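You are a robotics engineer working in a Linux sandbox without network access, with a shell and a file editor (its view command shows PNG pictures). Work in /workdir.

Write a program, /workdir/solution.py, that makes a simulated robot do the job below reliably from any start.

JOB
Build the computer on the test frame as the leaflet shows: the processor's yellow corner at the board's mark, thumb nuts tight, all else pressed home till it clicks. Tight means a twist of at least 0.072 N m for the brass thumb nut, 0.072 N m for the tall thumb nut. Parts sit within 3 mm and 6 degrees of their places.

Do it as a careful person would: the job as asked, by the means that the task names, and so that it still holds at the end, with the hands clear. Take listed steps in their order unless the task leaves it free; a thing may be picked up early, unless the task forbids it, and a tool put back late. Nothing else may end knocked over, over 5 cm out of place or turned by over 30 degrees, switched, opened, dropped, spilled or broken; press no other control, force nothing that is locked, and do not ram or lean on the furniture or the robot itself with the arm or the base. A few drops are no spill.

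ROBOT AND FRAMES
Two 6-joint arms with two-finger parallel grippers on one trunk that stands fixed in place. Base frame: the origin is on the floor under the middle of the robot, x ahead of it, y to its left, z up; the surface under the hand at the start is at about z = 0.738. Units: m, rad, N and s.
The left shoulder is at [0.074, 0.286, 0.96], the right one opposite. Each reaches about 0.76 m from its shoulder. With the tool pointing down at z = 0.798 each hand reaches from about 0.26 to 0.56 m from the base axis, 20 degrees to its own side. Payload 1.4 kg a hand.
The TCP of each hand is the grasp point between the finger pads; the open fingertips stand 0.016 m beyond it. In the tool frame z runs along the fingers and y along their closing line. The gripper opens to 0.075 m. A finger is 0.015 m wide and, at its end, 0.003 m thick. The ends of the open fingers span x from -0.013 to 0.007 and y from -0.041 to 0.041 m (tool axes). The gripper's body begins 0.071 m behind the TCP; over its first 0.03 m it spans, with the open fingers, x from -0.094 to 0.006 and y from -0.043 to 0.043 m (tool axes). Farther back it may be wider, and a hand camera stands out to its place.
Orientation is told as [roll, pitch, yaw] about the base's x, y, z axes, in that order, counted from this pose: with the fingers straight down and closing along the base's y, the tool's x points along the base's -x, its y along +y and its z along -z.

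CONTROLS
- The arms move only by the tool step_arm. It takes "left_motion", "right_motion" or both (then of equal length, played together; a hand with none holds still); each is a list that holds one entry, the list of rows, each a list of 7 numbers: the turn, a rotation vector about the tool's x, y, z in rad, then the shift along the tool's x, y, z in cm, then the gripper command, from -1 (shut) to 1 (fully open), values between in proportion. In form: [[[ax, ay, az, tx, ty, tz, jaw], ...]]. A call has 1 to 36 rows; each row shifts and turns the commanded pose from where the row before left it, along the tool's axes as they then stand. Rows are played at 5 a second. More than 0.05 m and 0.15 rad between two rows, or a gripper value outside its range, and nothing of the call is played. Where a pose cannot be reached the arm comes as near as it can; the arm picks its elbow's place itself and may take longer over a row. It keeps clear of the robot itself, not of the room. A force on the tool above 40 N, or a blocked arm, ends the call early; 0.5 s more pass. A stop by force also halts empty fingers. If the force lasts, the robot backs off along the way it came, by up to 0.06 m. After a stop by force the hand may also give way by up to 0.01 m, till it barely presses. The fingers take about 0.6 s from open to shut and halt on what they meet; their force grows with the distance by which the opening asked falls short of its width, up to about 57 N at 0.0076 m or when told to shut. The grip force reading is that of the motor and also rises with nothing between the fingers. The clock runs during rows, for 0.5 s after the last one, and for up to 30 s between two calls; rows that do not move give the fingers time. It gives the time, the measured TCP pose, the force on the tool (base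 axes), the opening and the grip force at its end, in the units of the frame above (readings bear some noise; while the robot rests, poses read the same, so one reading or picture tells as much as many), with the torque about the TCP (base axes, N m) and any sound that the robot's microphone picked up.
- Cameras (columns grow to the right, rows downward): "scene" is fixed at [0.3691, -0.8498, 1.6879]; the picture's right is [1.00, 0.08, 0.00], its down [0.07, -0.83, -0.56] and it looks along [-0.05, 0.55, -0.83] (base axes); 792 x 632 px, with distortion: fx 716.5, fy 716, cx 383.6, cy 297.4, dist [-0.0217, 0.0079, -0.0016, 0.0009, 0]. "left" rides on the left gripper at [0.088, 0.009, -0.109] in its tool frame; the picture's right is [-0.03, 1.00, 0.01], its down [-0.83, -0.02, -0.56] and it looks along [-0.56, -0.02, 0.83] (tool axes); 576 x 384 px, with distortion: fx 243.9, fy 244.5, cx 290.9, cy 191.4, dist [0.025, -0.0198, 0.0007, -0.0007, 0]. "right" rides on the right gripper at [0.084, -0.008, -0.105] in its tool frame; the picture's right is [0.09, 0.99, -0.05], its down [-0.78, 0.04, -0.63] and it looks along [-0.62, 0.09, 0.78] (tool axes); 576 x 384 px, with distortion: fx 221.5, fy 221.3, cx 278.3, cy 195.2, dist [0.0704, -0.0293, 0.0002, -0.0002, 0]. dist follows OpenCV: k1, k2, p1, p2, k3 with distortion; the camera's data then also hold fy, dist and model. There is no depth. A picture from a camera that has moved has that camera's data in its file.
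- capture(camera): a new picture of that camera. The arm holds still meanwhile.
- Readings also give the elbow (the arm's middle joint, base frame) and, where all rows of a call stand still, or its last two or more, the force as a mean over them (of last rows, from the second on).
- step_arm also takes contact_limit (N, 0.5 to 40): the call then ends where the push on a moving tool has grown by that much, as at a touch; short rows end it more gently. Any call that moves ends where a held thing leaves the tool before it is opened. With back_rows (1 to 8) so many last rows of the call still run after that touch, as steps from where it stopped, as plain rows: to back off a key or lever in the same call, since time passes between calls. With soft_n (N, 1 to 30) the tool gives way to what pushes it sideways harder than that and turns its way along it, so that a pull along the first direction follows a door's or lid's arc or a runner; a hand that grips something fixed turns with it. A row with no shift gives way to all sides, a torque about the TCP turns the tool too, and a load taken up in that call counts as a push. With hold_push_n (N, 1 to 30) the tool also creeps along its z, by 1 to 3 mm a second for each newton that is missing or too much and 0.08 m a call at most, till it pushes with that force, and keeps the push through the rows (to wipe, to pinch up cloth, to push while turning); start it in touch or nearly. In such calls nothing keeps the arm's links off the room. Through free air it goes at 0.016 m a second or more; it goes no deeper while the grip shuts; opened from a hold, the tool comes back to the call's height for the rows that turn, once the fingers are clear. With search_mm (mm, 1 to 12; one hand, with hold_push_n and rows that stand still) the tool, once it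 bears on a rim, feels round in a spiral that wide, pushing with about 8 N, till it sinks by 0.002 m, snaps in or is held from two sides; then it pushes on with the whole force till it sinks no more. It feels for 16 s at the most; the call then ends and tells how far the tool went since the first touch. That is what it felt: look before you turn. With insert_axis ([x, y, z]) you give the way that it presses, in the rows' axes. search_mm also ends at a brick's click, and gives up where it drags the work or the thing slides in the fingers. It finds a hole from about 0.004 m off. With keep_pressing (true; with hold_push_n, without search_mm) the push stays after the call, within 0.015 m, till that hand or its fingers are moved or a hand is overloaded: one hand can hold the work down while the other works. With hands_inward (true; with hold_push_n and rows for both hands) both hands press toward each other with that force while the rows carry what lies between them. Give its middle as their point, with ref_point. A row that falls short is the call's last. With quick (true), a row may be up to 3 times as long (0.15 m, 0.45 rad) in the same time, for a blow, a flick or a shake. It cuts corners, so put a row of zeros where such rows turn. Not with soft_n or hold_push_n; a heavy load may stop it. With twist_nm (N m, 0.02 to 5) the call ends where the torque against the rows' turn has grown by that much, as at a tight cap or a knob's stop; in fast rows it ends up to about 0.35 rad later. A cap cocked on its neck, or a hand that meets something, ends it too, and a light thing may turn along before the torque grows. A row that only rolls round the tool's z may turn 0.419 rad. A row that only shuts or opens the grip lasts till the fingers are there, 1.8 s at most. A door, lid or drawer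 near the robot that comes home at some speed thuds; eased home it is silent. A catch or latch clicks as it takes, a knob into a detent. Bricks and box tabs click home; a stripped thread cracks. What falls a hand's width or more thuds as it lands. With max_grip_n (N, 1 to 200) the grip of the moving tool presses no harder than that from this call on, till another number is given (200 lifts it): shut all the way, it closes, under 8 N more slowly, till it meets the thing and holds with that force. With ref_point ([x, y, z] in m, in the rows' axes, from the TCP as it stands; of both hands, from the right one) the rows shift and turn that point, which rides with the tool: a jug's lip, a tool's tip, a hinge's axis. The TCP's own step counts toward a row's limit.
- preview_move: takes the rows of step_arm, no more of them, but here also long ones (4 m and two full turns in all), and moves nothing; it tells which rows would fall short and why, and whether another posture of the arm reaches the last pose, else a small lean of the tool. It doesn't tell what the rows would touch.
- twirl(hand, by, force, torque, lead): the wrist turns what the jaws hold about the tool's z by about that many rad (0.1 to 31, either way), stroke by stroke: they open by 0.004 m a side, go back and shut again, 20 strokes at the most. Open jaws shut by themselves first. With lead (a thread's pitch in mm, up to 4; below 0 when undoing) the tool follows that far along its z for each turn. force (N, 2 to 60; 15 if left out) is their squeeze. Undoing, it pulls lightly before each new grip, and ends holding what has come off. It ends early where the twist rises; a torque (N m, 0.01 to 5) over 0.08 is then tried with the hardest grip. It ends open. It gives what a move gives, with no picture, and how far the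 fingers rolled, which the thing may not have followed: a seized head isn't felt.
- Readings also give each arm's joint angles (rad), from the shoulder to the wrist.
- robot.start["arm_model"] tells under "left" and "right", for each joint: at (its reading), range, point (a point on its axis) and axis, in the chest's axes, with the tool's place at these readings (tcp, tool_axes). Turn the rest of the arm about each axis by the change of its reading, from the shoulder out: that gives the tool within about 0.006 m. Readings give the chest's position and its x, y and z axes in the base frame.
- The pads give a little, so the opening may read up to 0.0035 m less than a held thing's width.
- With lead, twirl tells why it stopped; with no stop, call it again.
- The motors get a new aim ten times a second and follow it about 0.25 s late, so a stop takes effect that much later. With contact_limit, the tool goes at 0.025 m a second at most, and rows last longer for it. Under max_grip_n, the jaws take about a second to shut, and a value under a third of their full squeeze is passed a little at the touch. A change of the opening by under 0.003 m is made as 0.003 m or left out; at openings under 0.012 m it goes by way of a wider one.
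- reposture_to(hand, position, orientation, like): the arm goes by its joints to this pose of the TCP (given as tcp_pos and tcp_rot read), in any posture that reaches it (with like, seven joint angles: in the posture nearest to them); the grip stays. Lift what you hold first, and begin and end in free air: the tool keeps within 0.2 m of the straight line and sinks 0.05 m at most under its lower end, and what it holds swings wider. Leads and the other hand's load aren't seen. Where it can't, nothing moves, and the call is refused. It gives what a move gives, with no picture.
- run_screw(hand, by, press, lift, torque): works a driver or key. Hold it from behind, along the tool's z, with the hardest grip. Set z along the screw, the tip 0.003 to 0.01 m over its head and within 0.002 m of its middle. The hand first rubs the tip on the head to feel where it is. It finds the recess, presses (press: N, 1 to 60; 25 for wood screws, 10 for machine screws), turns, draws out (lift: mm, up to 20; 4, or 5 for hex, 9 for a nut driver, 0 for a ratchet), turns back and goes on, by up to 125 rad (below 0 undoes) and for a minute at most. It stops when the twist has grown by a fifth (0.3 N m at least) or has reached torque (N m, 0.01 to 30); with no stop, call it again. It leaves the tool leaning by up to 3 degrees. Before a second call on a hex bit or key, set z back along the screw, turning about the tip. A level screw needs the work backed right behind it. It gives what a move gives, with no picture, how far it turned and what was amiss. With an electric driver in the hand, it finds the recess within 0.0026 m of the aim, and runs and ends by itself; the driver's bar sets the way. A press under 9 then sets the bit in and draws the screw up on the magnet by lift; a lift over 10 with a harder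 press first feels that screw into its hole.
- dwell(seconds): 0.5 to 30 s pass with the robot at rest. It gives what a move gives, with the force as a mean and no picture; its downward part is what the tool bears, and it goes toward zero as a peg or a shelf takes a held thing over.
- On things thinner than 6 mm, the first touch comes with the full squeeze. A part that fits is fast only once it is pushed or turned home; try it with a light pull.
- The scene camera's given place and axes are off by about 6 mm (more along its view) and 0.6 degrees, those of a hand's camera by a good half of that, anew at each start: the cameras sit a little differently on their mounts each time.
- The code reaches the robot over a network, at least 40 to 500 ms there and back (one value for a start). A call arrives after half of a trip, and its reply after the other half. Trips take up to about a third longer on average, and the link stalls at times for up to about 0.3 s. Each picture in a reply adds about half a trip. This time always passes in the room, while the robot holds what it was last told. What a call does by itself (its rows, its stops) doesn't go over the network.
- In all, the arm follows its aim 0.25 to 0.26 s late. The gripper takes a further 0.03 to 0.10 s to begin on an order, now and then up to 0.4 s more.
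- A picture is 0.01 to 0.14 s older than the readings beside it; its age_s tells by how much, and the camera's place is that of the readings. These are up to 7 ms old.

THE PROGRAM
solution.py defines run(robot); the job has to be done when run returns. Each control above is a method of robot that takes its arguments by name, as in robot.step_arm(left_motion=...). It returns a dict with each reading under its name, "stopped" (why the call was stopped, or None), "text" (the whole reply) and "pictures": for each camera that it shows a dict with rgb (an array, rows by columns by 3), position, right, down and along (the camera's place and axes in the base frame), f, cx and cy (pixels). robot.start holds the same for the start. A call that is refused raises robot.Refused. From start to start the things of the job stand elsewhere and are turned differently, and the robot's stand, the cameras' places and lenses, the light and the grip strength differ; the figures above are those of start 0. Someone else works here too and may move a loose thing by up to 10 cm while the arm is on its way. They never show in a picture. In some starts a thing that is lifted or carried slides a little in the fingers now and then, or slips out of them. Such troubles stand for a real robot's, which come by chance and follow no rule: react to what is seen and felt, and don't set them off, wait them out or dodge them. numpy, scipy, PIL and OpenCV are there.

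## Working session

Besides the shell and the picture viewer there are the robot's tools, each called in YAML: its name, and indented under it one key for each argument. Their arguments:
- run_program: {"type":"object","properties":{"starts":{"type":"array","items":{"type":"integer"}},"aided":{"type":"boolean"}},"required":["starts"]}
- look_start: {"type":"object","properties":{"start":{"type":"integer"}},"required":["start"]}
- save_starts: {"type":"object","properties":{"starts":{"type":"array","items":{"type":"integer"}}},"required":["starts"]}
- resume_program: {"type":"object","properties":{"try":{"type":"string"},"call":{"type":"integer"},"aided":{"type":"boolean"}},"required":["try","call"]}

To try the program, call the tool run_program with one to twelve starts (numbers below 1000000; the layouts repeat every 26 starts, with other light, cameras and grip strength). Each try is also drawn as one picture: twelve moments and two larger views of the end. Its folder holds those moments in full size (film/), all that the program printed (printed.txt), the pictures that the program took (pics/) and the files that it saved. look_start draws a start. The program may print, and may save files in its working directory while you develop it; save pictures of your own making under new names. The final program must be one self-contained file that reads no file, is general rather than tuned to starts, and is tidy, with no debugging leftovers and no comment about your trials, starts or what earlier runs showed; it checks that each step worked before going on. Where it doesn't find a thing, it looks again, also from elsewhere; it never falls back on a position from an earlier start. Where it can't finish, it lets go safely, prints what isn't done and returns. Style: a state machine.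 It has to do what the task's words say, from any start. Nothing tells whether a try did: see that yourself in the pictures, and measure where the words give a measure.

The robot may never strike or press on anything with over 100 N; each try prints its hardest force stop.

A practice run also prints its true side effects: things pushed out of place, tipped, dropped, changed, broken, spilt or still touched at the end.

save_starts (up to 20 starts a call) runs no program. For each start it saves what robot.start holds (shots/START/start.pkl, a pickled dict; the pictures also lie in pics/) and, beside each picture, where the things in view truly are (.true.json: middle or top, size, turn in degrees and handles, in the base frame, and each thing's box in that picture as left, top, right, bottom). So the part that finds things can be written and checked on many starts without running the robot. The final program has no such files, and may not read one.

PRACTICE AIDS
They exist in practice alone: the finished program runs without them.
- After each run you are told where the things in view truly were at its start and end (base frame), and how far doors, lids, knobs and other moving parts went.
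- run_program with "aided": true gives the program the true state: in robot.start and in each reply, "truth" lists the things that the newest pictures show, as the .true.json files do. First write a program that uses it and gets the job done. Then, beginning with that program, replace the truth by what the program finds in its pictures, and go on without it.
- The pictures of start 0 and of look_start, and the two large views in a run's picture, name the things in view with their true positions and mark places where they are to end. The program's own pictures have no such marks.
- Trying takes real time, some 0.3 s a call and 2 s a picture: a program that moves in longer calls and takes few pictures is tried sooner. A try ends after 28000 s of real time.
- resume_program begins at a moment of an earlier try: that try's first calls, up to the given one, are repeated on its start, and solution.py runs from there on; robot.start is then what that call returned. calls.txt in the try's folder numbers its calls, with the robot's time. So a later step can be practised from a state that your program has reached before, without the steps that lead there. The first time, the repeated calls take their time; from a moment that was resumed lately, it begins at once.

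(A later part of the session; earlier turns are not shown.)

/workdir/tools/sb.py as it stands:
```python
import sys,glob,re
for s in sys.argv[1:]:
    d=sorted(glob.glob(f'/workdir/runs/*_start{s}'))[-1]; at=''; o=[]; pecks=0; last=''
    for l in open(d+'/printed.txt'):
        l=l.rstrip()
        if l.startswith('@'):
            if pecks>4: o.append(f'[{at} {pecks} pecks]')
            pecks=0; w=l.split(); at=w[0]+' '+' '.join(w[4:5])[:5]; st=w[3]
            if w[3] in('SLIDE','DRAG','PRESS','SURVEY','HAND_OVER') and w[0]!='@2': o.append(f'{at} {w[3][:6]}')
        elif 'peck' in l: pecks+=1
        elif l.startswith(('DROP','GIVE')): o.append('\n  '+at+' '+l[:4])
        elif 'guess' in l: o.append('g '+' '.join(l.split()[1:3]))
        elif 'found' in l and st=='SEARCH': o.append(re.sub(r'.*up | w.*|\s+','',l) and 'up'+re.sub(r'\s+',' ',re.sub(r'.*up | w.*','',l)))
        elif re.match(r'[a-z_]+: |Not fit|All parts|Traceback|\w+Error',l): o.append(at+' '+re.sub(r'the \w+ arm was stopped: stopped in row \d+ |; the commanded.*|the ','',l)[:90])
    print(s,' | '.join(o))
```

run_program:
  starts: [426,389,416,418,419,423,428,429,432,433,435,438]
  aided: true

```text
start 426: the program ran to its end; ended at 1312 s after 915 calls; force stops 0; side effects: none; picture: runs/067_start426/film.png
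truly, at the start (base frame, m): test frame middle [0.472, 0.342, 0.762], turned 45.0 degrees; mainboard middle [0.506, 0.641, 0.76], turned -138.0 degrees; processor middle [0.414, 0.04, 0.758], turned 82.0 degrees; heat sink middle [0.509, 0.095, 0.762], turned -73.0 degrees; brass thumb nut middle [0.314, 0.278, 0.751], turned 69.0 degrees; brass thumb nut middle [0.425, -0.05, 0.751], turned -158.0 degrees; brass thumb nut middle [0.308, 0.511, 0.751], turned -122.0 degrees; brass thumb nut middle [0.218, 0.567, 0.751], turned 43.0 degrees; storage module middle [0.477, -0.145, 0.752], turned -82.0 degrees; tall thumb nut middle [0.341, 0.541, 0.751], turned -166.0 degrees; tall thumb nut middle [0.531, -0.05, 0.751], turned -64.0 degrees; cooling fan middle [0.583, -0.157, 0.752], turned 0.0 degrees; fan guard middle [0.648, -0.031, 0.75], turned 47.0 degrees; memory module middle [0.617, 0.141, 0.764], turned 104.0 degrees; memory module middle [0.647, 0.148, 0.764], turned 104.0 degrees; network card middle [0.381, 0.131, 0.75], turned 166.0 degrees
truly, at the end (base frame, m): test frame middle [0.472, 0.342, 0.762], turned 45.0 degrees; mainboard middle [0.471, 0.342, 0.785], turned 45.0 degrees; heat sink middle [0.46, 0.347, 0.795], turned 45.0 degrees; brass thumb nut middle [0.314, 0.278, 0.751], turned 69.0 degrees; brass thumb nut middle [0.425, -0.05, 0.751], turned -158.0 degrees; brass thumb nut middle [0.308, 0.511, 0.751], turned -122.0 degrees; brass thumb nut middle [0.218, 0.567, 0.751], turned 43.0 degrees; storage module middle [0.506, 0.399, 0.778], turned 45.0 degrees; tall thumb nut middle [0.341, 0.541, 0.751], turned -166.0 degrees; tall thumb nut middle [0.531, -0.05, 0.751], turned -64.0 degrees; cooling fan middle [0.46, 0.347,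 0.814], turned -45.0 degrees; fan guard middle [0.46, 0.347, 0.821], turned 44.0 degrees; memory module middle [0.495, 0.318, 0.788], turned 45.0 degrees; memory module middle [0.511, 0.302, 0.788], turned 45.0 degrees; network card middle [0.42, 0.295, 0.794], turned 45.0 degrees; yellow boot stick middle [0.523, 0.29, 0.795], turned 45.0 degrees

start 389: the program ran to its end; ended at 1792 s after 967 calls; force stops 0; side effects: none; picture: runs/067_start389/film.png
truly, at the start (base frame, m): test frame middle [0.565, 0.275, 0.766], turned 7.0 degrees; mainboard middle [0.584, 0.51, 0.764], turned 129.0 degrees; processor middle [0.343, -0.004, 0.762], turned -68.0 degrees; heat sink middle [0.603, -0.278, 0.766], turned -25.0 degrees; brass thumb nut middle [0.393, 0.379, 0.755], turned 166.0 degrees; brass thumb nut middle [0.431, 0.399, 0.755], turned -93.0 degrees; brass thumb nut middle [0.505, -0.109, 0.755], turned 107.0 degrees; brass thumb nut middle [0.404, 0.571, 0.755], turned -44.0 degrees; storage module middle [0.358, 0.278, 0.756], turned -21.0 degrees; tall thumb nut middle [0.363, -0.112, 0.755], turned 103.0 degrees; tall thumb nut middle [0.437, 0.504, 0.755], turned 42.0 degrees; cooling fan middle [0.758, -0.165, 0.756], turned 25.0 degrees; fan guard middle [0.439, -0.188, 0.753], turned -81.0 degrees; memory module middle [0.501, -0.002, 0.768], turned 103.0 degrees; memory module middle [0.555, 0.014, 0.768], turned -76.0 degrees; network card middle [0.644, 0.093, 0.753], turned 111.0 degrees
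truly, at the end (base frame, m): test frame middle [0.565, 0.275, 0.766], turned 7.0 degrees; mainboard middle [0.565, 0.275, 0.788], turned 7.0 degrees; heat sink middle [0.559, 0.287, 0.799], turned 7.0 degrees; brass thumb nut middle [0.393, 0.379, 0.755], turned 166.0 degrees; brass thumb nut middle [0.431, 0.399, 0.755], turned -93.0 degrees; brass thumb nut middle [0.505, -0.109, 0.755], turned 107.0 degrees; brass thumb nut middle [0.404, 0.571, 0.755], turned -44.0 degrees; storage module middle [0.627, 0.298, 0.782], turned 7.0 degrees; tall thumb nut middle [0.338, -0.117, 0.754], turned 8.0 degrees; tall thumb nut middle [0.437, 0.504, 0.755], turned 42.0 degrees; cooling fan middle [0.559, 0.287, 0.817], turned 97.0 degrees; fan guard middle [0.559, 0.287, 0.825], turned 7.0 degrees; memory module middle [0.571, 0.219, 0.791], turned 7.0 degrees; memory module middle [0.568, 0.241, 0.791], turned 7.0 degrees; network card middle [0.496, 0.27, 0.798], turned 7.0 degrees; yellow boot stick middle [0.573, 0.202, 0.799], turned 7.0 degrees

start 416: the program ran to its end; ended at 876 s after 544 calls; force stops 0; side effects: none; picture: runs/067_start416/film.png
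truly, at the start (base frame, m): test frame middle [0.433, -0.068, 0.756], turned 169.0 degrees; mainboard middle [0.434, 0.176, 0.753], turned -168.0 degrees; processor middle [0.358, -0.302, 0.751], turned -99.0 degrees; heat sink middle [0.452, -0.297, 0.755], turned -5.0 degrees; brass thumb nut middle [0.326, 0.064, 0.744], turned 63.0 degrees; brass thumb nut middle [0.294, -0.306, 0.744], turned 75.0 degrees; brass thumb nut middle [0.389, 0.335, 0.744], turned -174.0 degrees; brass thumb nut middle [0.474, 0.305, 0.744], turned 100.0 degrees; storage module middle [0.282, -0.41, 0.745], turned -71.0 degrees; tall thumb nut middle [0.32, 0.138, 0.744], turned -120.0 degrees; tall thumb nut middle [0.282, -0.499, 0.744], turned -125.0 degrees; cooling fan middle [0.382, -0.452, 0.745], turned -2.0 degrees; fan guard middle [0.316, -0.597, 0.743], turned -63.0 degrees; memory module middle [0.593, -0.36, 0.757], turned 90.0 degrees; memory module middle [0.624, -0.36, 0.757], turned 90.0 degrees; network card middle [0.466, -0.438, 0.743], turned -18.0 degrees
truly, at the end (base frame, m): test frame middle [0.433, -0.068, 0.756], turned 169.0 degrees; mainboard middle [0.432, -0.068, 0.778], turned 170.0 degrees; heat sink middle [0.435, -0.081, 0.788], turned -10.0 degrees; brass thumb nut middle [0.326, 0.064, 0.744], turned 63.0 degrees; brass thumb nut middle [0.294, -0.306, 0.744], turned 75.0 degrees; brass thumb nut middle [0.389, 0.335, 0.744], turned -174.0 degrees; brass thumb nut middle [0.474, 0.305, 0.744], turned 100.0 degrees; storage module middle [0.366, -0.071, 0.771], turned -11.0 degrees; tall thumb nut middle [0.32, 0.138, 0.744], turned -120.0 degrees; tall thumb nut middle [0.282, -0.499, 0.744], turned -125.0 degrees; cooling fan middle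 [0.435, -0.081, 0.807], turned 79.0 degrees; fan guard middle [0.435, -0.081, 0.814], turned 79.0 degrees; memory module middle [0.439, -0.035, 0.781], turned 170.0 degrees; memory module middle [0.443, -0.012, 0.781], turned 170.0 degrees; network card middle [0.5, -0.083, 0.787], turned 170.0 degrees; yellow boot stick middle [0.446, 0.005, 0.788], turned 169.0 degrees

start 418: the program ran to its end; ended at 1119 s after 750 calls; force stops 0; side effects: none; picture: runs/067_start418/film.png
truly, at the start (base frame, m): test frame middle [0.52, 0.021, 0.766], turned -130.0 degrees; mainboard middle [0.762, 0.15, 0.763], turned -146.0 degrees; processor middle [0.325, -0.021, 0.761], turned 23.0 degrees; heat sink middle [0.364, -0.109, 0.766], turned -158.0 degrees; brass thumb nut middle [0.262, -0.037, 0.754], turned 102.0 degrees; brass thumb nut middle [0.61, 0.299, 0.754], turned 89.0 degrees; brass thumb nut middle [0.683, 0.411, 0.754], turned -108.0 degrees; brass thumb nut middle [0.217, -0.08, 0.754], turned -12.0 degrees; storage module middle [0.259, -0.257, 0.755], turned -172.0 degrees; tall thumb nut middle [0.575, 0.229, 0.754], turned 173.0 degrees; tall thumb nut middle [0.657, 0.285, 0.754], turned 46.0 degrees; cooling fan middle [0.26, -0.434, 0.755], turned 12.0 degrees; fan guard middle [0.319, -0.189, 0.753], turned -26.0 degrees; memory module middle [0.46, -0.205, 0.768], turned -143.0 degrees; memory module middle [0.48, -0.232, 0.768], turned 37.0 degrees; network card middle [0.408, -0.372, 0.753], turned -143.0 degrees
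truly, at the end (base frame, m): test frame middle [0.52, 0.021, 0.766], turned -130.0 degrees; mainboard middle [0.52, 0.021, 0.789], turned -130.0 degrees; heat sink middle [0.533, 0.017, 0.8], turned -130.0 degrees; brass thumb nut middle [0.262, -0.037, 0.754], turned 102.0 degrees; brass thumb nut middle [0.61, 0.299, 0.754], turned 89.0 degrees; brass thumb nut middle [0.683, 0.411, 0.754], turned -108.0 degrees; brass thumb nut middle [0.217, -0.08, 0.754], turned -12.0 degrees; storage module middle [0.489, -0.041, 0.783], turned 51.0 degrees; tall thumb nut middle [0.575, 0.229, 0.754], turned 173.0 degrees; tall thumb nut middle [0.657, 0.285, 0.754], turned 46.0 degrees; cooling fan middle [0.533, 0.017, 0.82], turned 140.0 degrees; fan guard middle [0.533, 0.017, 0.827], turned -40.0 degrees; memory module middle [0.493, 0.044, 0.792], turned -130.0 degrees; memory module middle [0.474, 0.059, 0.792], turned -130.0 degrees; network card middle [0.568, 0.075, 0.799], turned -129.0 degrees; yellow boot stick middle [0.46, 0.07, 0.8], turned 52.0 degrees

start 419: the program ran to its end; ended at 978 s after 639 calls; force stops 0; side effects: none; picture: runs/067_start419/film.png
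truly, at the start (base frame, m): test frame middle [0.502, 0.043, 0.754], turned 158.0 degrees; mainboard middle [0.642, 0.385, 0.752], turned -113.0 degrees; processor middle [0.353, -0.167, 0.749], turned 110.0 degrees; heat sink middle [0.764, -0.36, 0.754], turned -78.0 degrees; brass thumb nut middle [0.358, 0.151, 0.743], turned 48.0 degrees; brass thumb nut middle [0.32, 0.167, 0.743], turned 1.0 degrees; brass thumb nut middle [0.459, 0.271, 0.743], turned 85.0 degrees; brass thumb nut middle [0.45, 0.342, 0.743], turned 13.0 degrees; storage module middle [0.435, -0.187, 0.744], turned 176.0 degrees; tall thumb nut middle [0.554, -0.312, 0.743], turned -165.0 degrees; tall thumb nut middle [0.366, -0.342, 0.743], turned 61.0 degrees; cooling fan middle [0.511, -0.391, 0.744], turned 4.0 degrees; fan guard middle [0.41, -0.462, 0.742], turned 41.0 degrees; memory module middle [0.568, -0.198, 0.756], turned 82.0 degrees; memory module middle [0.6, -0.203, 0.756], turned 82.0 degrees; network card middle [0.358, -0.259, 0.742], turned 119.0 degrees
truly, at the end (base frame, m): test frame middle [0.502, 0.043, 0.754], turned 158.0 degrees; mainboard middle [0.502, 0.043, 0.777], turned 158.0 degrees; heat sink middle [0.502, 0.03, 0.787], turned -22.0 degrees; brass thumb nut middle [0.358, 0.151, 0.743], turned 48.0 degrees; brass thumb nut middle [0.32, 0.167, 0.743], turned 1.0 degrees; brass thumb nut middle [0.459, 0.271, 0.743], turned 85.0 degrees; brass thumb nut middle [0.45, 0.342, 0.743], turned 13.0 degrees; storage module middle [0.436, 0.054, 0.77], turned 158.0 degrees; tall thumb nut middle [0.554, -0.312, 0.743], turned -165.0 degrees; tall thumb nut middle [0.366, -0.342, 0.743], turned 61.0 degrees; cooling fan middle [0.502, 0.03, 0.806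], turned 68.0 degrees; fan guard middle [0.502, 0.03, 0.813], turned 158.0 degrees; memory module middle [0.514, 0.075, 0.78], turned 158.0 degrees; memory module middle [0.523, 0.096, 0.78], turned 158.0 degrees; network card middle [0.565, 0.015, 0.786], turned 158.0 degrees; yellow boot stick middle [0.529, 0.112, 0.787], turned 158.0 degrees

start 423: the program ran to its end; ended at 1357 s after 803 calls; force stops 0; side effects: none; picture: runs/067_start423/film.png
truly, at the start (base frame, m): test frame middle [0.527, 0.138, 0.767], turned 166.0 degrees; mainboard middle [0.577, 0.402, 0.764], turned -178.0 degrees; processor middle [0.385, 0.021, 0.763], turned -111.0 degrees; heat sink middle [0.503, -0.107, 0.766], turned -85.0 degrees; brass thumb nut middle [0.416, 0.244, 0.756], turned -77.0 degrees; brass thumb nut middle [0.486, 0.286, 0.756], turned 110.0 degrees; brass thumb nut middle [0.35, -0.166, 0.756], turned -20.0 degrees; brass thumb nut middle [0.467, 0.33, 0.756], turned 51.0 degrees; storage module middle [0.398, 0.168, 0.757], turned 176.0 degrees; tall thumb nut middle [0.46, 0.407, 0.755], turned 44.0 degrees; tall thumb nut middle [0.501, -0.347, 0.755], turned -45.0 degrees; cooling fan middle [0.756, -0.242, 0.757], turned 29.0 degrees; fan guard middle [0.365, -0.261, 0.754], turned 36.0 degrees; memory module middle [0.639, -0.164, 0.769], turned 101.0 degrees; memory module middle [0.67, -0.158, 0.769], turned 101.0 degrees; network card middle [0.599, -0.338, 0.754], turned 21.0 degrees
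truly, at the end (base frame, m): test frame middle [0.522, 0.127, 0.767], turned 154.0 degrees; mainboard middle [0.522, 0.127, 0.789], turned 154.0 degrees; heat sink middle [0.522, 0.115, 0.799], turned -27.0 degrees; brass thumb nut middle [0.416, 0.244, 0.756], turned -77.0 degrees; brass thumb nut middle [0.486, 0.286, 0.756], turned 110.0 degrees; brass thumb nut middle [0.35, -0.166, 0.756], turned -20.0 degrees; brass thumb nut middle [0.467, 0.33, 0.756], turned 51.0 degrees; storage module middle [0.458, 0.142, 0.783], turned -26.0 degrees; tall thumb nut middle [0.46, 0.407, 0.755], turned 44.0 degrees; tall thumb nut middle [0.501, -0.347, 0.755], turned -45.0 degrees; cooling fan middle [0.522, 0.115, 0.818], turned 63.0 degrees; fan guard middle [0.522, 0.115, 0.825], turned 63.0 degrees; memory module middle [0.537, 0.158, 0.792], turned 153.0 degrees; memory module middle [0.547, 0.178, 0.792], turned 153.0 degrees; network card middle [0.583, 0.095, 0.798], turned 154.0 degrees; yellow boot stick middle [0.555, 0.193, 0.799], turned -26.0 degrees

start 428: the program ran to its end; ended at 1215 s after 768 calls; force stops 0; side effects: none; picture: runs/067_start428/film.png
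truly, at the start (base frame, m): test frame middle [0.558, -0.025, 0.767], turned -71.0 degrees; mainboard middle [0.61, 0.262, 0.764], turned 70.0 degrees; processor middle [0.449, -0.245, 0.763], turned -120.0 degrees; heat sink middle [0.541, -0.234, 0.766], turned -79.0 degrees; brass thumb nut middle [0.398, 0.174, 0.756], turned 160.0 degrees; brass thumb nut middle [0.388, 0.243, 0.756], turned 157.0 degrees; brass thumb nut middle [0.375, -0.273, 0.756], turned -178.0 degrees; brass thumb nut middle [0.391, 0.334, 0.756], turned -103.0 degrees; storage module middle [0.665, -0.454, 0.757], turned -95.0 degrees; tall thumb nut middle [0.445, 0.244, 0.756], turned -178.0 degrees; tall thumb nut middle [0.348, -0.437, 0.755], turned -176.0 degrees; cooling fan middle [0.574, -0.374, 0.757], turned -157.0 degrees; fan guard middle [0.685, -0.352, 0.754], turned 3.0 degrees; memory module middle [0.695, -0.182, 0.769], turned 104.0 degrees; memory module middle [0.725, -0.175, 0.769], turned 104.0 degrees; network card middle [0.441, -0.443, 0.754], turned -30.0 degrees
truly, at the end (base frame, m): test frame middle [0.558, -0.025, 0.767], turned -71.0 degrees; mainboard middle [0.558, -0.024, 0.788], turned -71.0 degrees; heat sink middle [0.567, -0.016, 0.799], turned -71.0 degrees; brass thumb nut middle [0.398, 0.174, 0.756], turned 160.0 degrees; brass thumb nut middle [0.388, 0.243, 0.756], turned 157.0 degrees; brass thumb nut middle [0.375, -0.273, 0.756], turned -178.0 degrees; brass thumb nut middle [0.391, 0.334, 0.756], turned -103.0 degrees; storage module middle [0.592, -0.079, 0.782], turned -71.0 degrees; tall thumb nut middle [0.445, 0.244, 0.756], turned -178.0 degrees; tall thumb nut middle [0.348, -0.437, 0.755], turned -176.0 degrees; cooling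 fan middle [0.567, -0.016, 0.817], turned -161.0 degrees; fan guard middle [0.567, -0.016, 0.824], turned 19.0 degrees; memory module middle [0.526, -0.036, 0.792], turned -71.0 degrees; memory module middle [0.505, -0.043, 0.792], turned -71.0 degrees; network card middle [0.537, 0.04, 0.798], turned -70.0 degrees; yellow boot stick middle [0.489, -0.049, 0.798], turned 109.0 degrees

start 429: the program ran to its end; ended at 1146 s after 750 calls; force stops 0; side effects: none; picture: runs/067_start429/film.png
truly, at the start (base frame, m): test frame middle [0.535, 0.157, 0.763], turned -116.0 degrees; mainboard middle [0.594, 0.402, 0.761], turned 152.0 degrees; processor middle [0.316, -0.051, 0.758], turned -104.0 degrees; heat sink middle [0.424, -0.024, 0.763], turned -99.0 degrees; brass thumb nut middle [0.393, 0.282, 0.752], turned 73.0 degrees; brass thumb nut middle [0.344, -0.299, 0.752], turned 106.0 degrees; brass thumb nut middle [0.42, 0.393, 0.752], turned 175.0 degrees; brass thumb nut middle [0.285, -0.202, 0.752], turned -97.0 degrees; storage module middle [0.459, 0.421, 0.753], turned -125.0 degrees; tall thumb nut middle [0.33, -0.193, 0.752], turned 49.0 degrees; tall thumb nut middle [0.353, 0.207, 0.752], turned -138.0 degrees; cooling fan middle [0.431, -0.271, 0.753], turned -27.0 degrees; fan guard middle [0.675, -0.149, 0.751], turned 101.0 degrees; memory module middle [0.582, -0.096, 0.765], turned 87.0 degrees; memory module middle [0.613, -0.097, 0.765], turned 87.0 degrees; network card middle [0.341, 0.025, 0.751], turned 167.0 degrees
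truly, at the end (base frame, m): test frame middle [0.535, 0.157, 0.763], turned -116.0 degrees; mainboard middle [0.534, 0.157, 0.786], turned -116.0 degrees; heat sink middle [0.547, 0.157, 0.796], turned -116.0 degrees; brass thumb nut middle [0.344, -0.299, 0.752], turned 106.0 degrees; brass thumb nut middle [0.42, 0.393, 0.752], turned 175.0 degrees; brass thumb nut middle [0.285, -0.202, 0.752], turned -97.0 degrees; storage module middle [0.519, 0.092, 0.779], turned -116.0 degrees; tall thumb nut middle [0.33, -0.193, 0.752], turned 49.0 degrees; cooling fan middle [0.547, 0.157, 0.815], turned 154.0 degrees; fan guard middle [0.547, 0.157, 0.822], turned 154.0 degrees; memory module middle [0.503, 0.172, 0.789], turned -116.0 degrees; memory module middle [0.482, 0.182, 0.789], turned -116.0 degrees; network card middle [0.567, 0.219, 0.795], turned -116.0 degrees; yellow boot stick middle [0.467, 0.19, 0.796], turned 64.0 degrees

start 432: the program ran to its end; ended at 958 s after 645 calls; force stops 0; side effects: none; picture: runs/067_start432/film.png
truly, at the start (base frame, m): test frame middle [0.505, 0.079, 0.755], turned -109.0 degrees; mainboard middle [0.599, 0.394, 0.753], turned 113.0 degrees; processor middle [0.506, -0.54, 0.752], turned 94.0 degrees; heat sink middle [0.449, -0.127, 0.755], turned -17.0 degrees; brass thumb nut middle [0.346, 0.13, 0.744], turned -39.0 degrees; brass thumb nut middle [0.315, 0.177, 0.744], turned -137.0 degrees; brass thumb nut middle [0.46, 0.387, 0.744], turned 88.0 degrees; brass thumb nut middle [0.315, -0.179, 0.744], turned -25.0 degrees; storage module middle [0.352, -0.315, 0.745], turned -158.0 degrees; tall thumb nut middle [0.417, -0.202, 0.744], turned 18.0 degrees; tall thumb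 nut middle [0.39, 0.385, 0.744], turned 148.0 degrees; cooling fan middle [0.604, -0.356, 0.745], turned 79.0 degrees; fan guard middle [0.483, -0.373, 0.743], turned -40.0 degrees; memory module middle [0.59, -0.206, 0.757], turned 113.0 degrees; memory module middle [0.619, -0.194, 0.757], turned 113.0 degrees; network card middle [0.321, -0.1, 0.743], turned 91.0 degrees
truly, at the end (base frame, m): test frame middle [0.505, 0.079, 0.755], turned -109.0 degrees; mainboard middle [0.505, 0.079, 0.777], turned -109.0 degrees; processor middle [0.517, 0.08, 0.769], turned -109.0 degrees; heat sink middle [0.517, 0.079, 0.787], turned 71.0 degrees; brass thumb nut middle [0.315, 0.177, 0.744], turned -137.0 degrees; brass thumb nut middle [0.315, -0.179, 0.744], turned -25.0 degrees; storage module middle [0.498, 0.015, 0.771], turned -110.0 degrees; tall thumb nut middle [0.417, -0.202, 0.744], turned 18.0 degrees; cooling fan middle [0.517, 0.079, 0.805], turned 161.0 degrees; fan guard middle [0.517, 0.079, 0.813], turned 71.0 degrees; memory module middle [0.473, 0.09, 0.78], turned -109.0 degrees; memory module middle [0.452, 0.098, 0.78], turned -110.0 degrees; network card middle [0.529, 0.142, 0.786], turned -110.0 degrees; yellow boot stick middle [0.437, 0.103, 0.787], turned -110.0 degrees; chip carrier middle [0.507, -0.535, 0.744], turned -102.0 degrees

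start 433: the program ran to its end; ended at 1068 s after 685 calls; force stops 0; side effects: none; picture: runs/067_start433/film.png
truly, at the start (base frame, m): test frame middle [0.523, 0.054, 0.763], turned -2.0 degrees; mainboard middle [0.571, 0.297, 0.761], turned 81.0 degrees; processor middle [0.316, -0.068, 0.759], turned 72.0 degrees; heat sink middle [0.593, -0.337, 0.763], turned -79.0 degrees; brass thumb nut middle [0.448, 0.284, 0.752], turned -62.0 degrees; brass thumb nut middle [0.472, 0.387, 0.752], turned -34.0 degrees; brass thumb nut middle [0.414, 0.428, 0.752], turned -36.0 degrees; brass thumb nut middle [0.589, 0.459, 0.752], turned 100.0 degrees; storage module middle [0.198, -0.355, 0.753], turned -114.0 degrees; tall thumb nut middle [0.278, -0.146, 0.752], turned -68.0 degrees; tall thumb nut middle [0.357, -0.253, 0.752], turned -67.0 degrees; cooling fan middle [0.335, -0.33, 0.753], turned 32.0 degrees; fan guard middle [0.39, -0.122, 0.75], turned -84.0 degrees; memory module middle [0.491, -0.184, 0.765], turned -109.0 degrees; memory module middle [0.521, -0.195, 0.765], turned 71.0 degrees; network card middle [0.312, 0.042, 0.75], turned 88.0 degrees
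truly, at the end (base frame, m): test frame middle [0.523, 0.054, 0.763], turned -2.0 degrees; mainboard middle [0.522, 0.054, 0.785], turned -2.0 degrees; heat sink middle [0.518, 0.066, 0.796], turned -2.0 degrees; brass thumb nut middle [0.448, 0.284, 0.752], turned -62.0 degrees; brass thumb nut middle [0.472, 0.387, 0.752], turned -34.0 degrees; brass thumb nut middle [0.414, 0.428, 0.752], turned -36.0 degrees; brass thumb nut middle [0.589, 0.459, 0.752], turned 100.0 degrees; storage module middle [0.588, 0.066, 0.779], turned -3.0 degrees; tall thumb nut middle [0.278, -0.146, 0.752], turned -68.0 degrees; tall thumb nut middle [0.357, -0.253, 0.752], turned -67.0 degrees; cooling fan middle [0.518, 0.066, 0.815], turned 88.0 degrees; fan guard middle [0.518, 0.066, 0.823], turned -2.0 degrees; memory module middle [0.521, 0.02, 0.789], turned -2.0 degrees; memory module middle [0.52, -0.003, 0.789], turned -2.0 degrees; network card middle [0.453, 0.059, 0.795], turned -2.0 degrees; yellow boot stick middle [0.519, -0.02, 0.796], turned -2.0 degrees

start 435: the program ran to its end; ended at 1396 s after 738 calls; force stops 0; side effects: none; picture: runs/067_start435/film.png
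truly, at the start (base frame, m): test frame middle [0.517, 0.052, 0.76], turned -84.0 degrees; mainboard middle [0.607, 0.396, 0.757], turned -86.0 degrees; processor middle [0.406, -0.364, 0.755], turned -152.0 degrees; heat sink middle [0.449, -0.167, 0.759], turned -175.0 degrees; brass thumb nut middle [0.365, 0.192, 0.748], turned -23.0 degrees; brass thumb nut middle [0.326, -0.213, 0.748], turned -155.0 degrees; brass thumb nut middle [0.425, 0.223, 0.748], turned 157.0 degrees; brass thumb nut middle [0.406, 0.356, 0.748], turned 95.0 degrees; storage module middle [0.34, -0.128, 0.749], turned 145.0 degrees; tall thumb nut middle [0.457, 0.283, 0.748], turned -129.0 degrees; tall thumb nut middle [0.437, -0.256, 0.748], turned -52.0 degrees; cooling fan middle [0.337, -0.282, 0.749], turned -148.0 degrees; fan guard middle [0.432, -0.492, 0.747], turned 93.0 degrees; memory module middle [0.572, -0.236, 0.762], turned -111.0 degrees; memory module middle [0.603, -0.248, 0.762], turned 69.0 degrees; network card middle [0.357, 0.022, 0.747], turned -73.0 degrees
truly, at the end (base frame, m): test frame middle [0.517, 0.052, 0.76], turned -84.0 degrees; mainboard middle [0.517, 0.052, 0.782], turned -84.0 degrees; heat sink middle [0.528, 0.059, 0.793], turned 96.0 degrees; brass thumb nut middle [0.365, 0.192, 0.748], turned -23.0 degrees; brass thumb nut middle [0.326, -0.213, 0.748], turned -155.0 degrees; brass thumb nut middle [0.425, 0.223, 0.748], turned 157.0 degrees; brass thumb nut middle [0.406, 0.356, 0.748], turned 95.0 degrees; storage module middle [0.539, -0.012, 0.776], turned 97.0 degrees; tall thumb nut middle [0.457, 0.283, 0.748], turned -129.0 degrees; tall thumb nut middle [0.412, -0.247, 0.747], turned -161.0 degrees; cooling fan middle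 [0.528, 0.059, 0.813], turned -84.0 degrees; fan guard middle [0.528, 0.059, 0.82], turned 96.0 degrees; memory module middle [0.482, 0.048, 0.786], turned -84.0 degrees; memory module middle [0.459, 0.046, 0.786], turned -84.0 degrees; network card middle [0.512, 0.123, 0.792], turned -84.0 degrees; yellow boot stick middle [0.441, 0.044, 0.793], turned 96.0 degrees

start 438: the program ran to its end; ended at 2121 s after 1111 calls; force stops 0; side effects: none; picture: runs/067_start438/film.png
truly, at the start (base frame, m): test frame middle [0.553, 0.124, 0.761], turned -90.0 degrees; mainboard middle [0.579, 0.4, 0.758], turned 104.0 degrees; processor middle [0.36, 0.073, 0.756], turned 121.0 degrees; heat sink middle [0.509, -0.067, 0.761], turned -73.0 degrees; brass thumb nut middle [0.518, 0.253, 0.75], turned 159.0 degrees; brass thumb nut middle [0.529, -0.311, 0.75], turned -9.0 degrees; brass thumb nut middle [0.324, 0.305, 0.75], turned 137.0 degrees; brass thumb nut middle [0.349, 0.333, 0.75], turned 23.0 degrees; storage module middle [0.366, -0.076, 0.751], turned -86.0 degrees; tall thumb nut middle [0.376, 0.155, 0.75], turned -42.0 degrees; tall thumb nut middle [0.544, -0.167, 0.75], turned -113.0 degrees; cooling fan middle [0.484, -0.227, 0.751], turned -116.0 degrees; fan guard middle [0.615, -0.397, 0.748], turned 169.0 degrees; memory module middle [0.633, -0.174, 0.763], turned 101.0 degrees; memory module middle [0.662, -0.168, 0.763], turned -79.0 degrees; network card middle [0.354, -0.216, 0.748], turned 152.0 degrees
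truly, at the end (base frame, m): test frame middle [0.551, 0.13, 0.761], turned -89.0 degrees; mainboard middle [0.551, 0.13, 0.783], turned -89.0 degrees; heat sink middle [0.563, 0.135, 0.793], turned -89.0 degrees; brass thumb nut middle [0.518, 0.253, 0.75], turned 159.0 degrees; brass thumb nut middle [0.529, -0.311, 0.75], turned -9.0 degrees; brass thumb nut middle [0.324, 0.305, 0.75], turned 137.0 degrees; brass thumb nut middle [0.349, 0.333, 0.75], turned 23.0 degrees; storage module middle [0.567, 0.067, 0.776], turned -89.0 degrees; tall thumb nut middle [0.376, 0.155, 0.75], turned -42.0 degrees; tall thumb nut middle [0.544, -0.167, 0.75], turned -113.0 degrees; cooling fan middle [0.563, 0.135, 0.811], turned 1.0 degrees; fan guard middle [0.563, 0.135, 0.818], turned -89.0 degrees; memory module middle [0.518, 0.13, 0.786], turned -89.0 degrees; memory module middle [0.495, 0.13, 0.786], turned -89.0 degrees; network card middle [0.553, 0.198, 0.792], turned -89.0 degrees; yellow boot stick middle [0.478, 0.129, 0.793], turned 91.0 degrees
```

```bash
cd /workdir && cp -r src /tmp/src_067 && python tools/sb.py 426 389 416 418 419 423 428 429 432 433 435 438 2>&1 | cut -c1-220 | head -120
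```

```text
426 @103 proce take: (left hand): held thing left tool | g 1.31 1.30 | up[0. 0. 1.] | [@148 proce 16 pecks] | @220 proce PRESS | @298 heat take: (left hand): held thing left tool | g 0.77 0.75 | up[ 0. -0. 1.] | @446 fan
389 @127 proce PRESS | [@167 stora 9 pecks] | @235 stora PRESS | @248 heat take: heat sink is not where it was | g 0.83 0.81 | up[ 0. -0. 1.] | @417 fan PRESS | @429 boot take: jaws stopped at 0.0 mm on boot stick | g 0.
416 @102 proce take: processor lies otherwise than was thought | [@120 proce 6 pecks] | @148 proce PRESS | @195 heat take: heat sink is not where it was | g 0.70 0.68 | up[0. 0. 1.] | @338 slott SLIDE | @501 netwo HAND_O
418 @70 mainb DRAG | @139 proce take: (left hand): held thing left tool | g 1.96 1.96 | up[-0. -0. 1.] | @211 proce PRESS | @301 cooli take: cooling fan is not where it was | g 1.25 1.24 | up[-0. -0. 1.] | @405 fan PRESS
419 @128 proce PRESS | @279 fan PRESS | @348 memor HAND_O | @385 memor PRESS | @435 memor HAND_O | [@459 memor 5 pecks] | @544 netwo take: network card is not where it was | g 1.47 1.47 | up[ 1. 0.1 -0. ] | @596 netwo HA
423 @125 proce PRESS | @202 cooli DRAG | @215 cooli DRAG | @331 fan PRESS | @348 slott SLIDE | @433 memor HAND_O | @455 memor HAND_O | @477 memor HAND_O | @556 boot take: boot stick is not where it was | g 1.18 1.15 | up
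428 @120 proce insert: (right hand): held thing left tool | g 0.69 0.66 | up[0.1 0. 1. ] | @174 proce PRESS | @317 fan PRESS | @342 boot set_down: boot stick did not stay where it was set down | g 1.73 1.73 | up[-0. -1. 
429 @108 proce insert: (left hand): held thing left tool | g 0.68 0.51 | up[-0.2 0.2 1. ] | @168 proce insert: (left hand): held thing left tool | g 0.71 0.31 | up[0. 0.2 1. ] | [@194 proce 7 pecks] | @228 proce PRESS | 
432 @160 proce PRESS | [@307 fan 13 pecks] | @372 fan PRESS | @474 slott SLIDE | @599 netwo HAND_O | @641 netwo All parts are fitted.
433 @86 mainb insert: (left hand): held thing left tool | g 1.04 1.04 | up[-0. 0. 1.] | @103 mainb take: jaws stopped at 0.0 mm on mainboard | g 1.12 1.12 | up[0. 0. 1.] | @187 proce PRESS | [@343 fan 11 pecks] | @446 me
435 @70 mainb take: jaws stopped at 0.0 mm on mainboard | g 1.23 1.23 | up[0. 0. 1.] | @102 mainb take: jaws stopped at 0.0 mm on mainboard | g 1.26 1.26 | up[-0. 0. 1.] | [@173 proce 5 pecks] | @207 proce PRESS | @381 b
438 @140 proce insert: (left hand): held thing left tool | g 1.32 1.31 | up[ 0. -0. 1.] | @154 proce take: (left hand): held thing left tool | g 1.60 1.59 | up[-0. -0. 1.] | @186 proce take: (left hand): held thing left 
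```

```bash
cd /workdir && cat tools/build.py && cat tools/st.sh && cat dev/stub_full.py && cat tools/mk.sh && wc -l src/* && grep -n "DBG" src/*.py | wc -l
```

```text
import glob,re
doc=open('/workdir/src/doc.txt').read()
text=doc+''.join(l for f in sorted(glob.glob('/workdir/src/[a-z]_*.py')) for l in open(f) if not l.rstrip().endswith('#DBG'))
open('/workdir/solution.py','w').write(text); compile(text,'solution.py','exec')
print(len(text.split('\n')),'lines',re.findall(r'\btrace\(.|logged|\.note|\.last\b|DBG',text.replace('np.trace','')))
#!/bin/bash
# stub without nuts that ends after seat $1
cat > /workdir/solution.py <<E
import sys; sys.path[:0]=['/workdir/dev']
from run import *
def run(robot): drive(robot,plan_hook([k for k in [0,5,6,7,10,11,12,13,14,15] if k<=$1]))
E
import sys; sys.path[:0]=['/workdir/dev']
from run import *
def hook(b,state):
    if b.seat.setbacks>=7 and state is not State.RECOVER: return State.DONE
def run(robot): drive(robot,hook)
#!/bin/bash
python /workdir/dev/mock.py $1 t 2>&1 | grep "slide \|drag \|Trace\|Error\|:\|END\|stroke . [4-9][0-9]" | cut -c1-110 | tr -s ' ' | uniq -c | tr -s ' ' | sed 's/^ 1 //' | head -14 | tr '\n' '|' | sed "s/^/$1: /"; echo; rm -rf /tmp/mock$1
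   107 src/a_geometry.py
   138 src/b_solids.py
   242 src/c_parts.py
   358 src/d_vision.py
     9 src/doc.txt
    63 src/e_kinematics.py
   118 src/f_estimate.py
   247 src/g_arm.py
   211 src/h_world.py
   179 src/i_motion.py
   321 src/j_transfer.py
   301 src/k_finding.py
   646 src/l_handling.py
   372 src/m_machine.py
  3312 total
22
```

```bash
cd /workdir && python tools/build.py && grep -n "DBG" src/*.py | cut -c1-200; cat dev/run.py; cat dev/core.py; python -m pyflakes solution.py 2>&1 | head; cat src/doc.txt
```

```text
3291 lines []
src/h_world.py:172:        self.last = fit, 0, 0  #DBG
src/h_world.py:198:        self.last = fit, self.belief.surprise(*self.reading(seen, fit)), self.reading(seen, fit)[1]  #DBG
src/j_transfer.py:236:        self.thing.note = '%.1f ' % self.cost + ''.join('LR'[k // self.count] + '%.0f' % (grasps[k % self.count].lean / DEG) + str((grasps[k % self.count].point * 1e3).round().as
src/j_transfer.py:290:    trace('slide', 'LR'[a], grips.grasps[g].lean / DEG, grips.grasps[g].width * 1e3, to_twist(inverse(thing.T) @ leg.station)[2:5] * (57, 1e3, 1e3), costs[0], costs[order[k]], ta
src/j_transfer.py:319:                best.note = move[:2, 3] * 1e3, behind[merits.argmax()] * 1e3, ledges[merits.argmax()] * 1e3, angle_from_up(-tip[:3, 2]) / DEG, arm.room(best.touch) * 1e3  #DBG
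src/j_transfer.py:320:    trace('drag', *best.note if best else ())  #DBG
src/k_finding.py:112:        thing.weight = norm([one.score for one in claims[thing]])  #DBG
src/k_finding.py:298:    thing.guesses = results  #DBG
src/l_handling.py:49:    trace('witness', cost)  #DBG
src/l_handling.py:188:        trace('loose', fit.quality * 100, (eye @ fit.pose @ slot - start)[2, 3] * 1e3, (thing.T - start)[2, 3] * 1e3)  #DBG
src/l_handling.py:212:    trace('held', (apply(inverse(thing.pose.T), leg.grasp.bite[None])[0] - leg.grasp.point * world.size) @ thing.T[:3, :3].T * 1e3, 'c%.0f' % thing.certainty)  #DBG
src/l_handling.py:258:    trace('down', (arm.T - hand)[:3, 3] * 1e3, arm.reply[arm.hand + "_force"])  #DBG
src/l_handling.py:260:    trace('drawn', (arm.T - hand)[:3, 3] * 1e3, arm.reply[arm.hand + "_force"])  #DBG
src/l_handling.py:439:            logged(world, eye, [*seat.marks(), thing])  #DBG
src/l_handling.py:469:        trace('peck', *spot[:2] * 1e3, to_twist(inverse(seat.T) @ thing.T) * 1e3)  #DBG
src/l_handling.py:505:        trace('press', force, (arm.T - hand)[:3, 3] * 1e3, arm.reply[arm.hand + "_force"])  #DBG
src/l_handling.py:516:        trace('rub', (arm.T - hand)[:3, 3] @ T[:3, :3] * 1e3)  #DBG
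src/l_handling.py:534:    trace('presser', 'LR'[a], leg.grasp.lean / DEG, leg.grasp.width * 1e3, costs.min())  #DBG
src/l_handling.py:567:        trace('sits', miss * 1e3)  #DBG
src/l_handling.py:638:            trace('twist %.1f %.3f' % (seat.wound, twist))  #DBG
src/m_machine.py:166:            trace('guess', *['%.2f' % (f * w) for f, w, _ in sorted(thing.guesses, key=lambda g: -g[0] * g[1])[:6]], thing.last_place()[:2] * 1e3)  #DBG
src/m_machine.py:315:        trace('stroke', stroke[0].hand, stroke[1].lean / DEG, np.ptp(stroke[2]) / DEG)  #DBG
"""runs the state machine with logs, overlays and checkpoints"""
import sys; sys.path[:0]=['/workdir/dev','/workdir/tools']
from h import *
import glob,json
class Proxy:
    def __init__(s,r,n=0): s.r=r; s.n=n; s.start=r.start; s.Refused=r.Refused; s.clock=r.start['clock']; s.truth=[]; s.peak=0
    def __getattr__(s,k):
        def f(**kw):
            s.n+=1; rep=getattr(s.r,k)(**kw); s.clock=rep.get('clock',s.clock)
            if k=='capture': s.truth=rep.get('truth',[]); print(s.n,json.dumps([[t['name'],t['centre'],t.get('yaw'),t.get('tilt')] for t in s.truth]),file=open('truth.txt','a'))
            else:
                x=[l[:200] for l in rep['text'].split('\n') if l and not l.startswith(('left_','right_','clock','chest','left joints','right joints','stops so far'))]
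                if x: print('   !!',s.n,x)
            return rep
        return f
def trace(*a): print('  ',*[x.round(1) if isinstance(x,np.ndarray) else '%.1f'%x if isinstance(x,float) else x for x in a],flush=True)
core.trace=trace; P=None
real_look,real_track=World.look,World.track
def look(w,arm):
    v=real_look(w,arm); v.n=P.n; return v
def track(w,v,t,*a,**k):
    r=real_track(w,v,t,*a,**k)
    v.log=getattr(v,'log',[])+[f'{t.kind.name[:5]}'+(' -' if r is None else f'{"" if r else " NO"} q{w.last[0].quality*100:.0f} s{w.last[1]:.0f}')]; w.view=v; return r
real_inspect=core.inspect
def logged(w,arm,things):
    v=w.view; print(f'     #{v.n}',arm.hand[0],'; '.join(v.log),flush=True)
    cv2.imwrite(f'o{v.n:03d}.jpg',draw(w,v,[t for t in things if t.found]))
def inspect(w,arm,*things):
    r=real_inspect(w,arm,*things); logged(w,arm,things); return r
core.logged=logged
World.look,World.track,core.inspect=look,track,inspect
real_take=Arm.take
def take_(a,rep):
    real_take(a,rep)
    if hasattr(a,'command') and P: c=joints_for(a.hand,a.command)[0]; i=lambda v:' '.join('%d'%x for x in (v*1e3).round()); print(P.n,a.hand[0],'q',i(a.q),'| lag',i(c-a.q),'| bias',i(a.bias),'| op %.1f F'%(a.opening*1e3),*rep[a.hand+'_force'],file=open('moves.txt','a'))
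Arm.take=take_
class Pk(pickle.Pickler):
    def persistent_id(s,o):
        if isinstance(o,Kind): return ('k',o.name)
        if isinstance(o,Grasp): return next(('g',k.name,(k.grasps+k.presses).index(o)) for k in KIT if o in k.grasps+k.presses)
        if isinstance(o,Proxy): return ('r',)
        if isinstance(o,(View,Fit)): return ('n',)
class Un(pickle.Unpickler):
    def find_class(s,m,n): return Setback if n=='Refused' else super().find_class(m,n)
    def persistent_load(s,p):
        if p[0]=='r': return P
        if p[0]=='n': return None
        k=next(k for k in KIT if k.name==p[1]); return k if p[0]=='k' else (k.grasps+k.presses)[p[2]]
DEFAULTS=dict(wobble=.5,calls=0,synced=-99,balked=[],seated=False,hint=None,stopped=False,home=None,wound=0,weight=0.,load_middle=np.zeros(3))
def restore(path):
    b,s=Un(open(path,'rb')).load()
    for a in b.world.arms:
        if hasattr(a,'wood'): a.woods=[a.wood]*10
    for t in b.world.things: t.evidence=np.r_[t.evidence,np.full(len(t.kind.lookalikes)-len(t.evidence),t.evidence.min())]
    return b,s
def drive(robot,hook=None,verbose=True):
    global P
    P=Proxy(robot); t0=time.time()
    if type(robot).__name__=='Mock' and hasattr(robot,'ck_'):
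        b,state=restore(robot.ck_); robot.w=b.world
        for a in b.world.arms: robot.T[a.hand]=a.command
        for o in b.world.things+b.world.arms+b.seats+[b]:
            for k,v in DEFAULTS.items(): o.__dict__.setdefault(k,v)
    elif robot.start['clock']>1:
        c=robot.start['clock']; q=robot.start['left_joint angles']+robot.start['right_joint angles']; best=None
        for f in glob.glob('/workdir/runs/*/ck.txt'):
            for l in open(f):
                n,ck,*qq=map(float,l.split()); d=abs(np.array(qq)-q).max()*100+abs(ck-c)*.02
                if best is None or d<best[0]: best=d,f.replace('ck.txt',f'ck{int(n)}.pkl'),int(n)
        print('resume',best); b,state=restore(best[1]); P.n=best[2]
        for o in b.world.things+b.world.arms+b.seats+[b]:
            for k,v in DEFAULTS.items(): o.__dict__.setdefault(k,v)
    else: b,state=Builder(P),State.SURVEY
    b.mishaps=(Setback,P.Refused)
    try:
        while state is not State.DONE:
            for a in b.world.arms: a.reply={k:v for k,v in a.reply.items() if k!='pictures'}
            if not os.path.exists(f'ck{P.n}.pkl') and (robot.start['clock']<=1 or P.n>best[2]):
                Pk(open(f'ck{P.n}.pkl','wb')).dump((b,state))
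                print(P.n,P.clock,*np.concatenate([np.insert(a.q*JOINT_SIGNS[a.hand]+JOINT_ZEROS,2,0) for a in b.world.arms]).round(4),file=open('ck.txt','a'))
            if hook: state=hook(b,state) or state
            if state is State.DONE: break
            print(f'@{P.n} t{P.clock:.0f} real{time.time()-t0:.0f} {state.name}',b.thing.kind.name if b.thing and state is not State.CHOOSE else '',getattr(b.thing,'note','') if state is State.TAKE else '',flush=True)
            was=state; state=b.step(state)
            if was in (State.FIND,State.SEARCH) and b.thing.parent: print('   found',(b.thing.middle*1e3).round(),'up',b.thing.T[2,:3].round(1),'w%.2f c%.0f'%(b.thing.weight,b.thing.certainty))
            if was is State.SURVEY: print('   scale %.3f'%b.world.size,'missing',[t.kind.name for t in b.world.things if not t.parent])
    except Exception: traceback.print_exc(file=sys.stdout)
    print(f'END @{P.n} t{P.clock:.0f} real{time.time()-t0:.0f}','\n'*2500)
def layout_of(robot):
    from truth import truth
    c=lambda T:np.array([t['centre'][:2] for t in T if t['name']=='test frame']).ravel()
    return min(range(26),key=lambda n:abs(c(truth(n))-c(robot.start['truth'])).sum())
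def plan_hook(only=None,stop=(),loose=(),limit=9):
    """only: numbers of the seats to do; loose: seats whose nuts are not tightened"""
    def hook(b,state):
        if state is State.SURVEY and only is not None:
            for k,s in enumerate(b.seats[:max(only)]): s.done|=k not in only
        if only is not None and b.seats[max(only)].done and max(only)<15: return State.DONE
        if state is State.TIGHTEN and b.seats.index(b.seat) in loose: b.seat.tight=True; b.seat.wound=12; return State.CHECK
        if state in stop or b.seat.setbacks>=limit and state is not State.RECOVER: return State.DONE
    return hook
def drop_hook(only,drops,seed,limit=7,loose=(1,2,3,4,8,9)):
    """drops the parts of these seats once, somewhere on their way"""
    base=plan_hook(only,loose=loose,limit=99); rng=np.random.default_rng(seed); done=set()
    def hook(b,state):
        k=b.seats.index(b.seat); w=b.world
        if b.seat.setbacks>=limit and state is not State.RECOVER and not b.seat.done:
            print('GIVE UP',b.seat.kind.name); b.seat.done=True; b.seat.setbacks=0; b.seat.part=b.thing
            for s in b.seats:
                if s.base.kind is b.seat.kind or s.base.kind is FAN and b.seat.kind is SINK: s.done=True
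            try:
                if isinstance(b.thing.parent,Arm): discard(w,b.thing)
            except Setback: pass
            return State.CHOOSE
        if state is State.INSERT and k in drops and k not in done and hasattr(P.r,'dwell'):
            done.add(k); t=b.thing; a=t.parent; f=rng.uniform(.2,1.1); h=rng.uniform(.09,.16)
            goal=b.seat.T@b.leg.way@inverse(t.pose.T); T=a.pose_at(a.angles(a.T)*(1-min(f,1))+a.angles(goal)*min(f,1))
            T=lifted(a,T,w.level+h); T2=T@turn(1,rng.uniform(-.5,.5))@turn(0,rng.uniform(-.4,.4)); T=T2 if a.room(T2)>.05 else T
            try:
                go(w,a,T); op=a.opening; print('DROP',t.kind.name,(t.middle*1e3).round(),flush=True); a.grip(min(op+.012,.075)); a.grip(0); w.look(a)
            except Setback as e: print('drop:',e)
            b.seat.setbacks+=1; t.failures[a.hand,b.leg.grasp]+=1
            return State.RECOVER
        return base(b,state)
    return hook
import glob as _g
for _f in sorted(_g.glob('/workdir/src/[a-z]_*.py')):
    exec(compile(open(_f).read(),_f,'exec'))
np.set_printoptions(precision=4,suppress=True,linewidth=170)
python3.13: No module named pyflakes
"""Builds the computer on the test frame, in the leaflet's order.

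The hands' cameras find the parts by their colours and fit models to their edges. One filter keeps the poses of
the parts together with the errors of the arms and cameras, so every picture improves both. For each part a planner
chooses hand and grasp, with a set-down or a hand-over where one grasp cannot do it all. The part is guided into
its seat by sight, and counts as fitted only when it has clicked, is seen to lie flush or, if it is a nut, bears
the twist. The state machine that runs all this is the class Builder at the end.
"""
```

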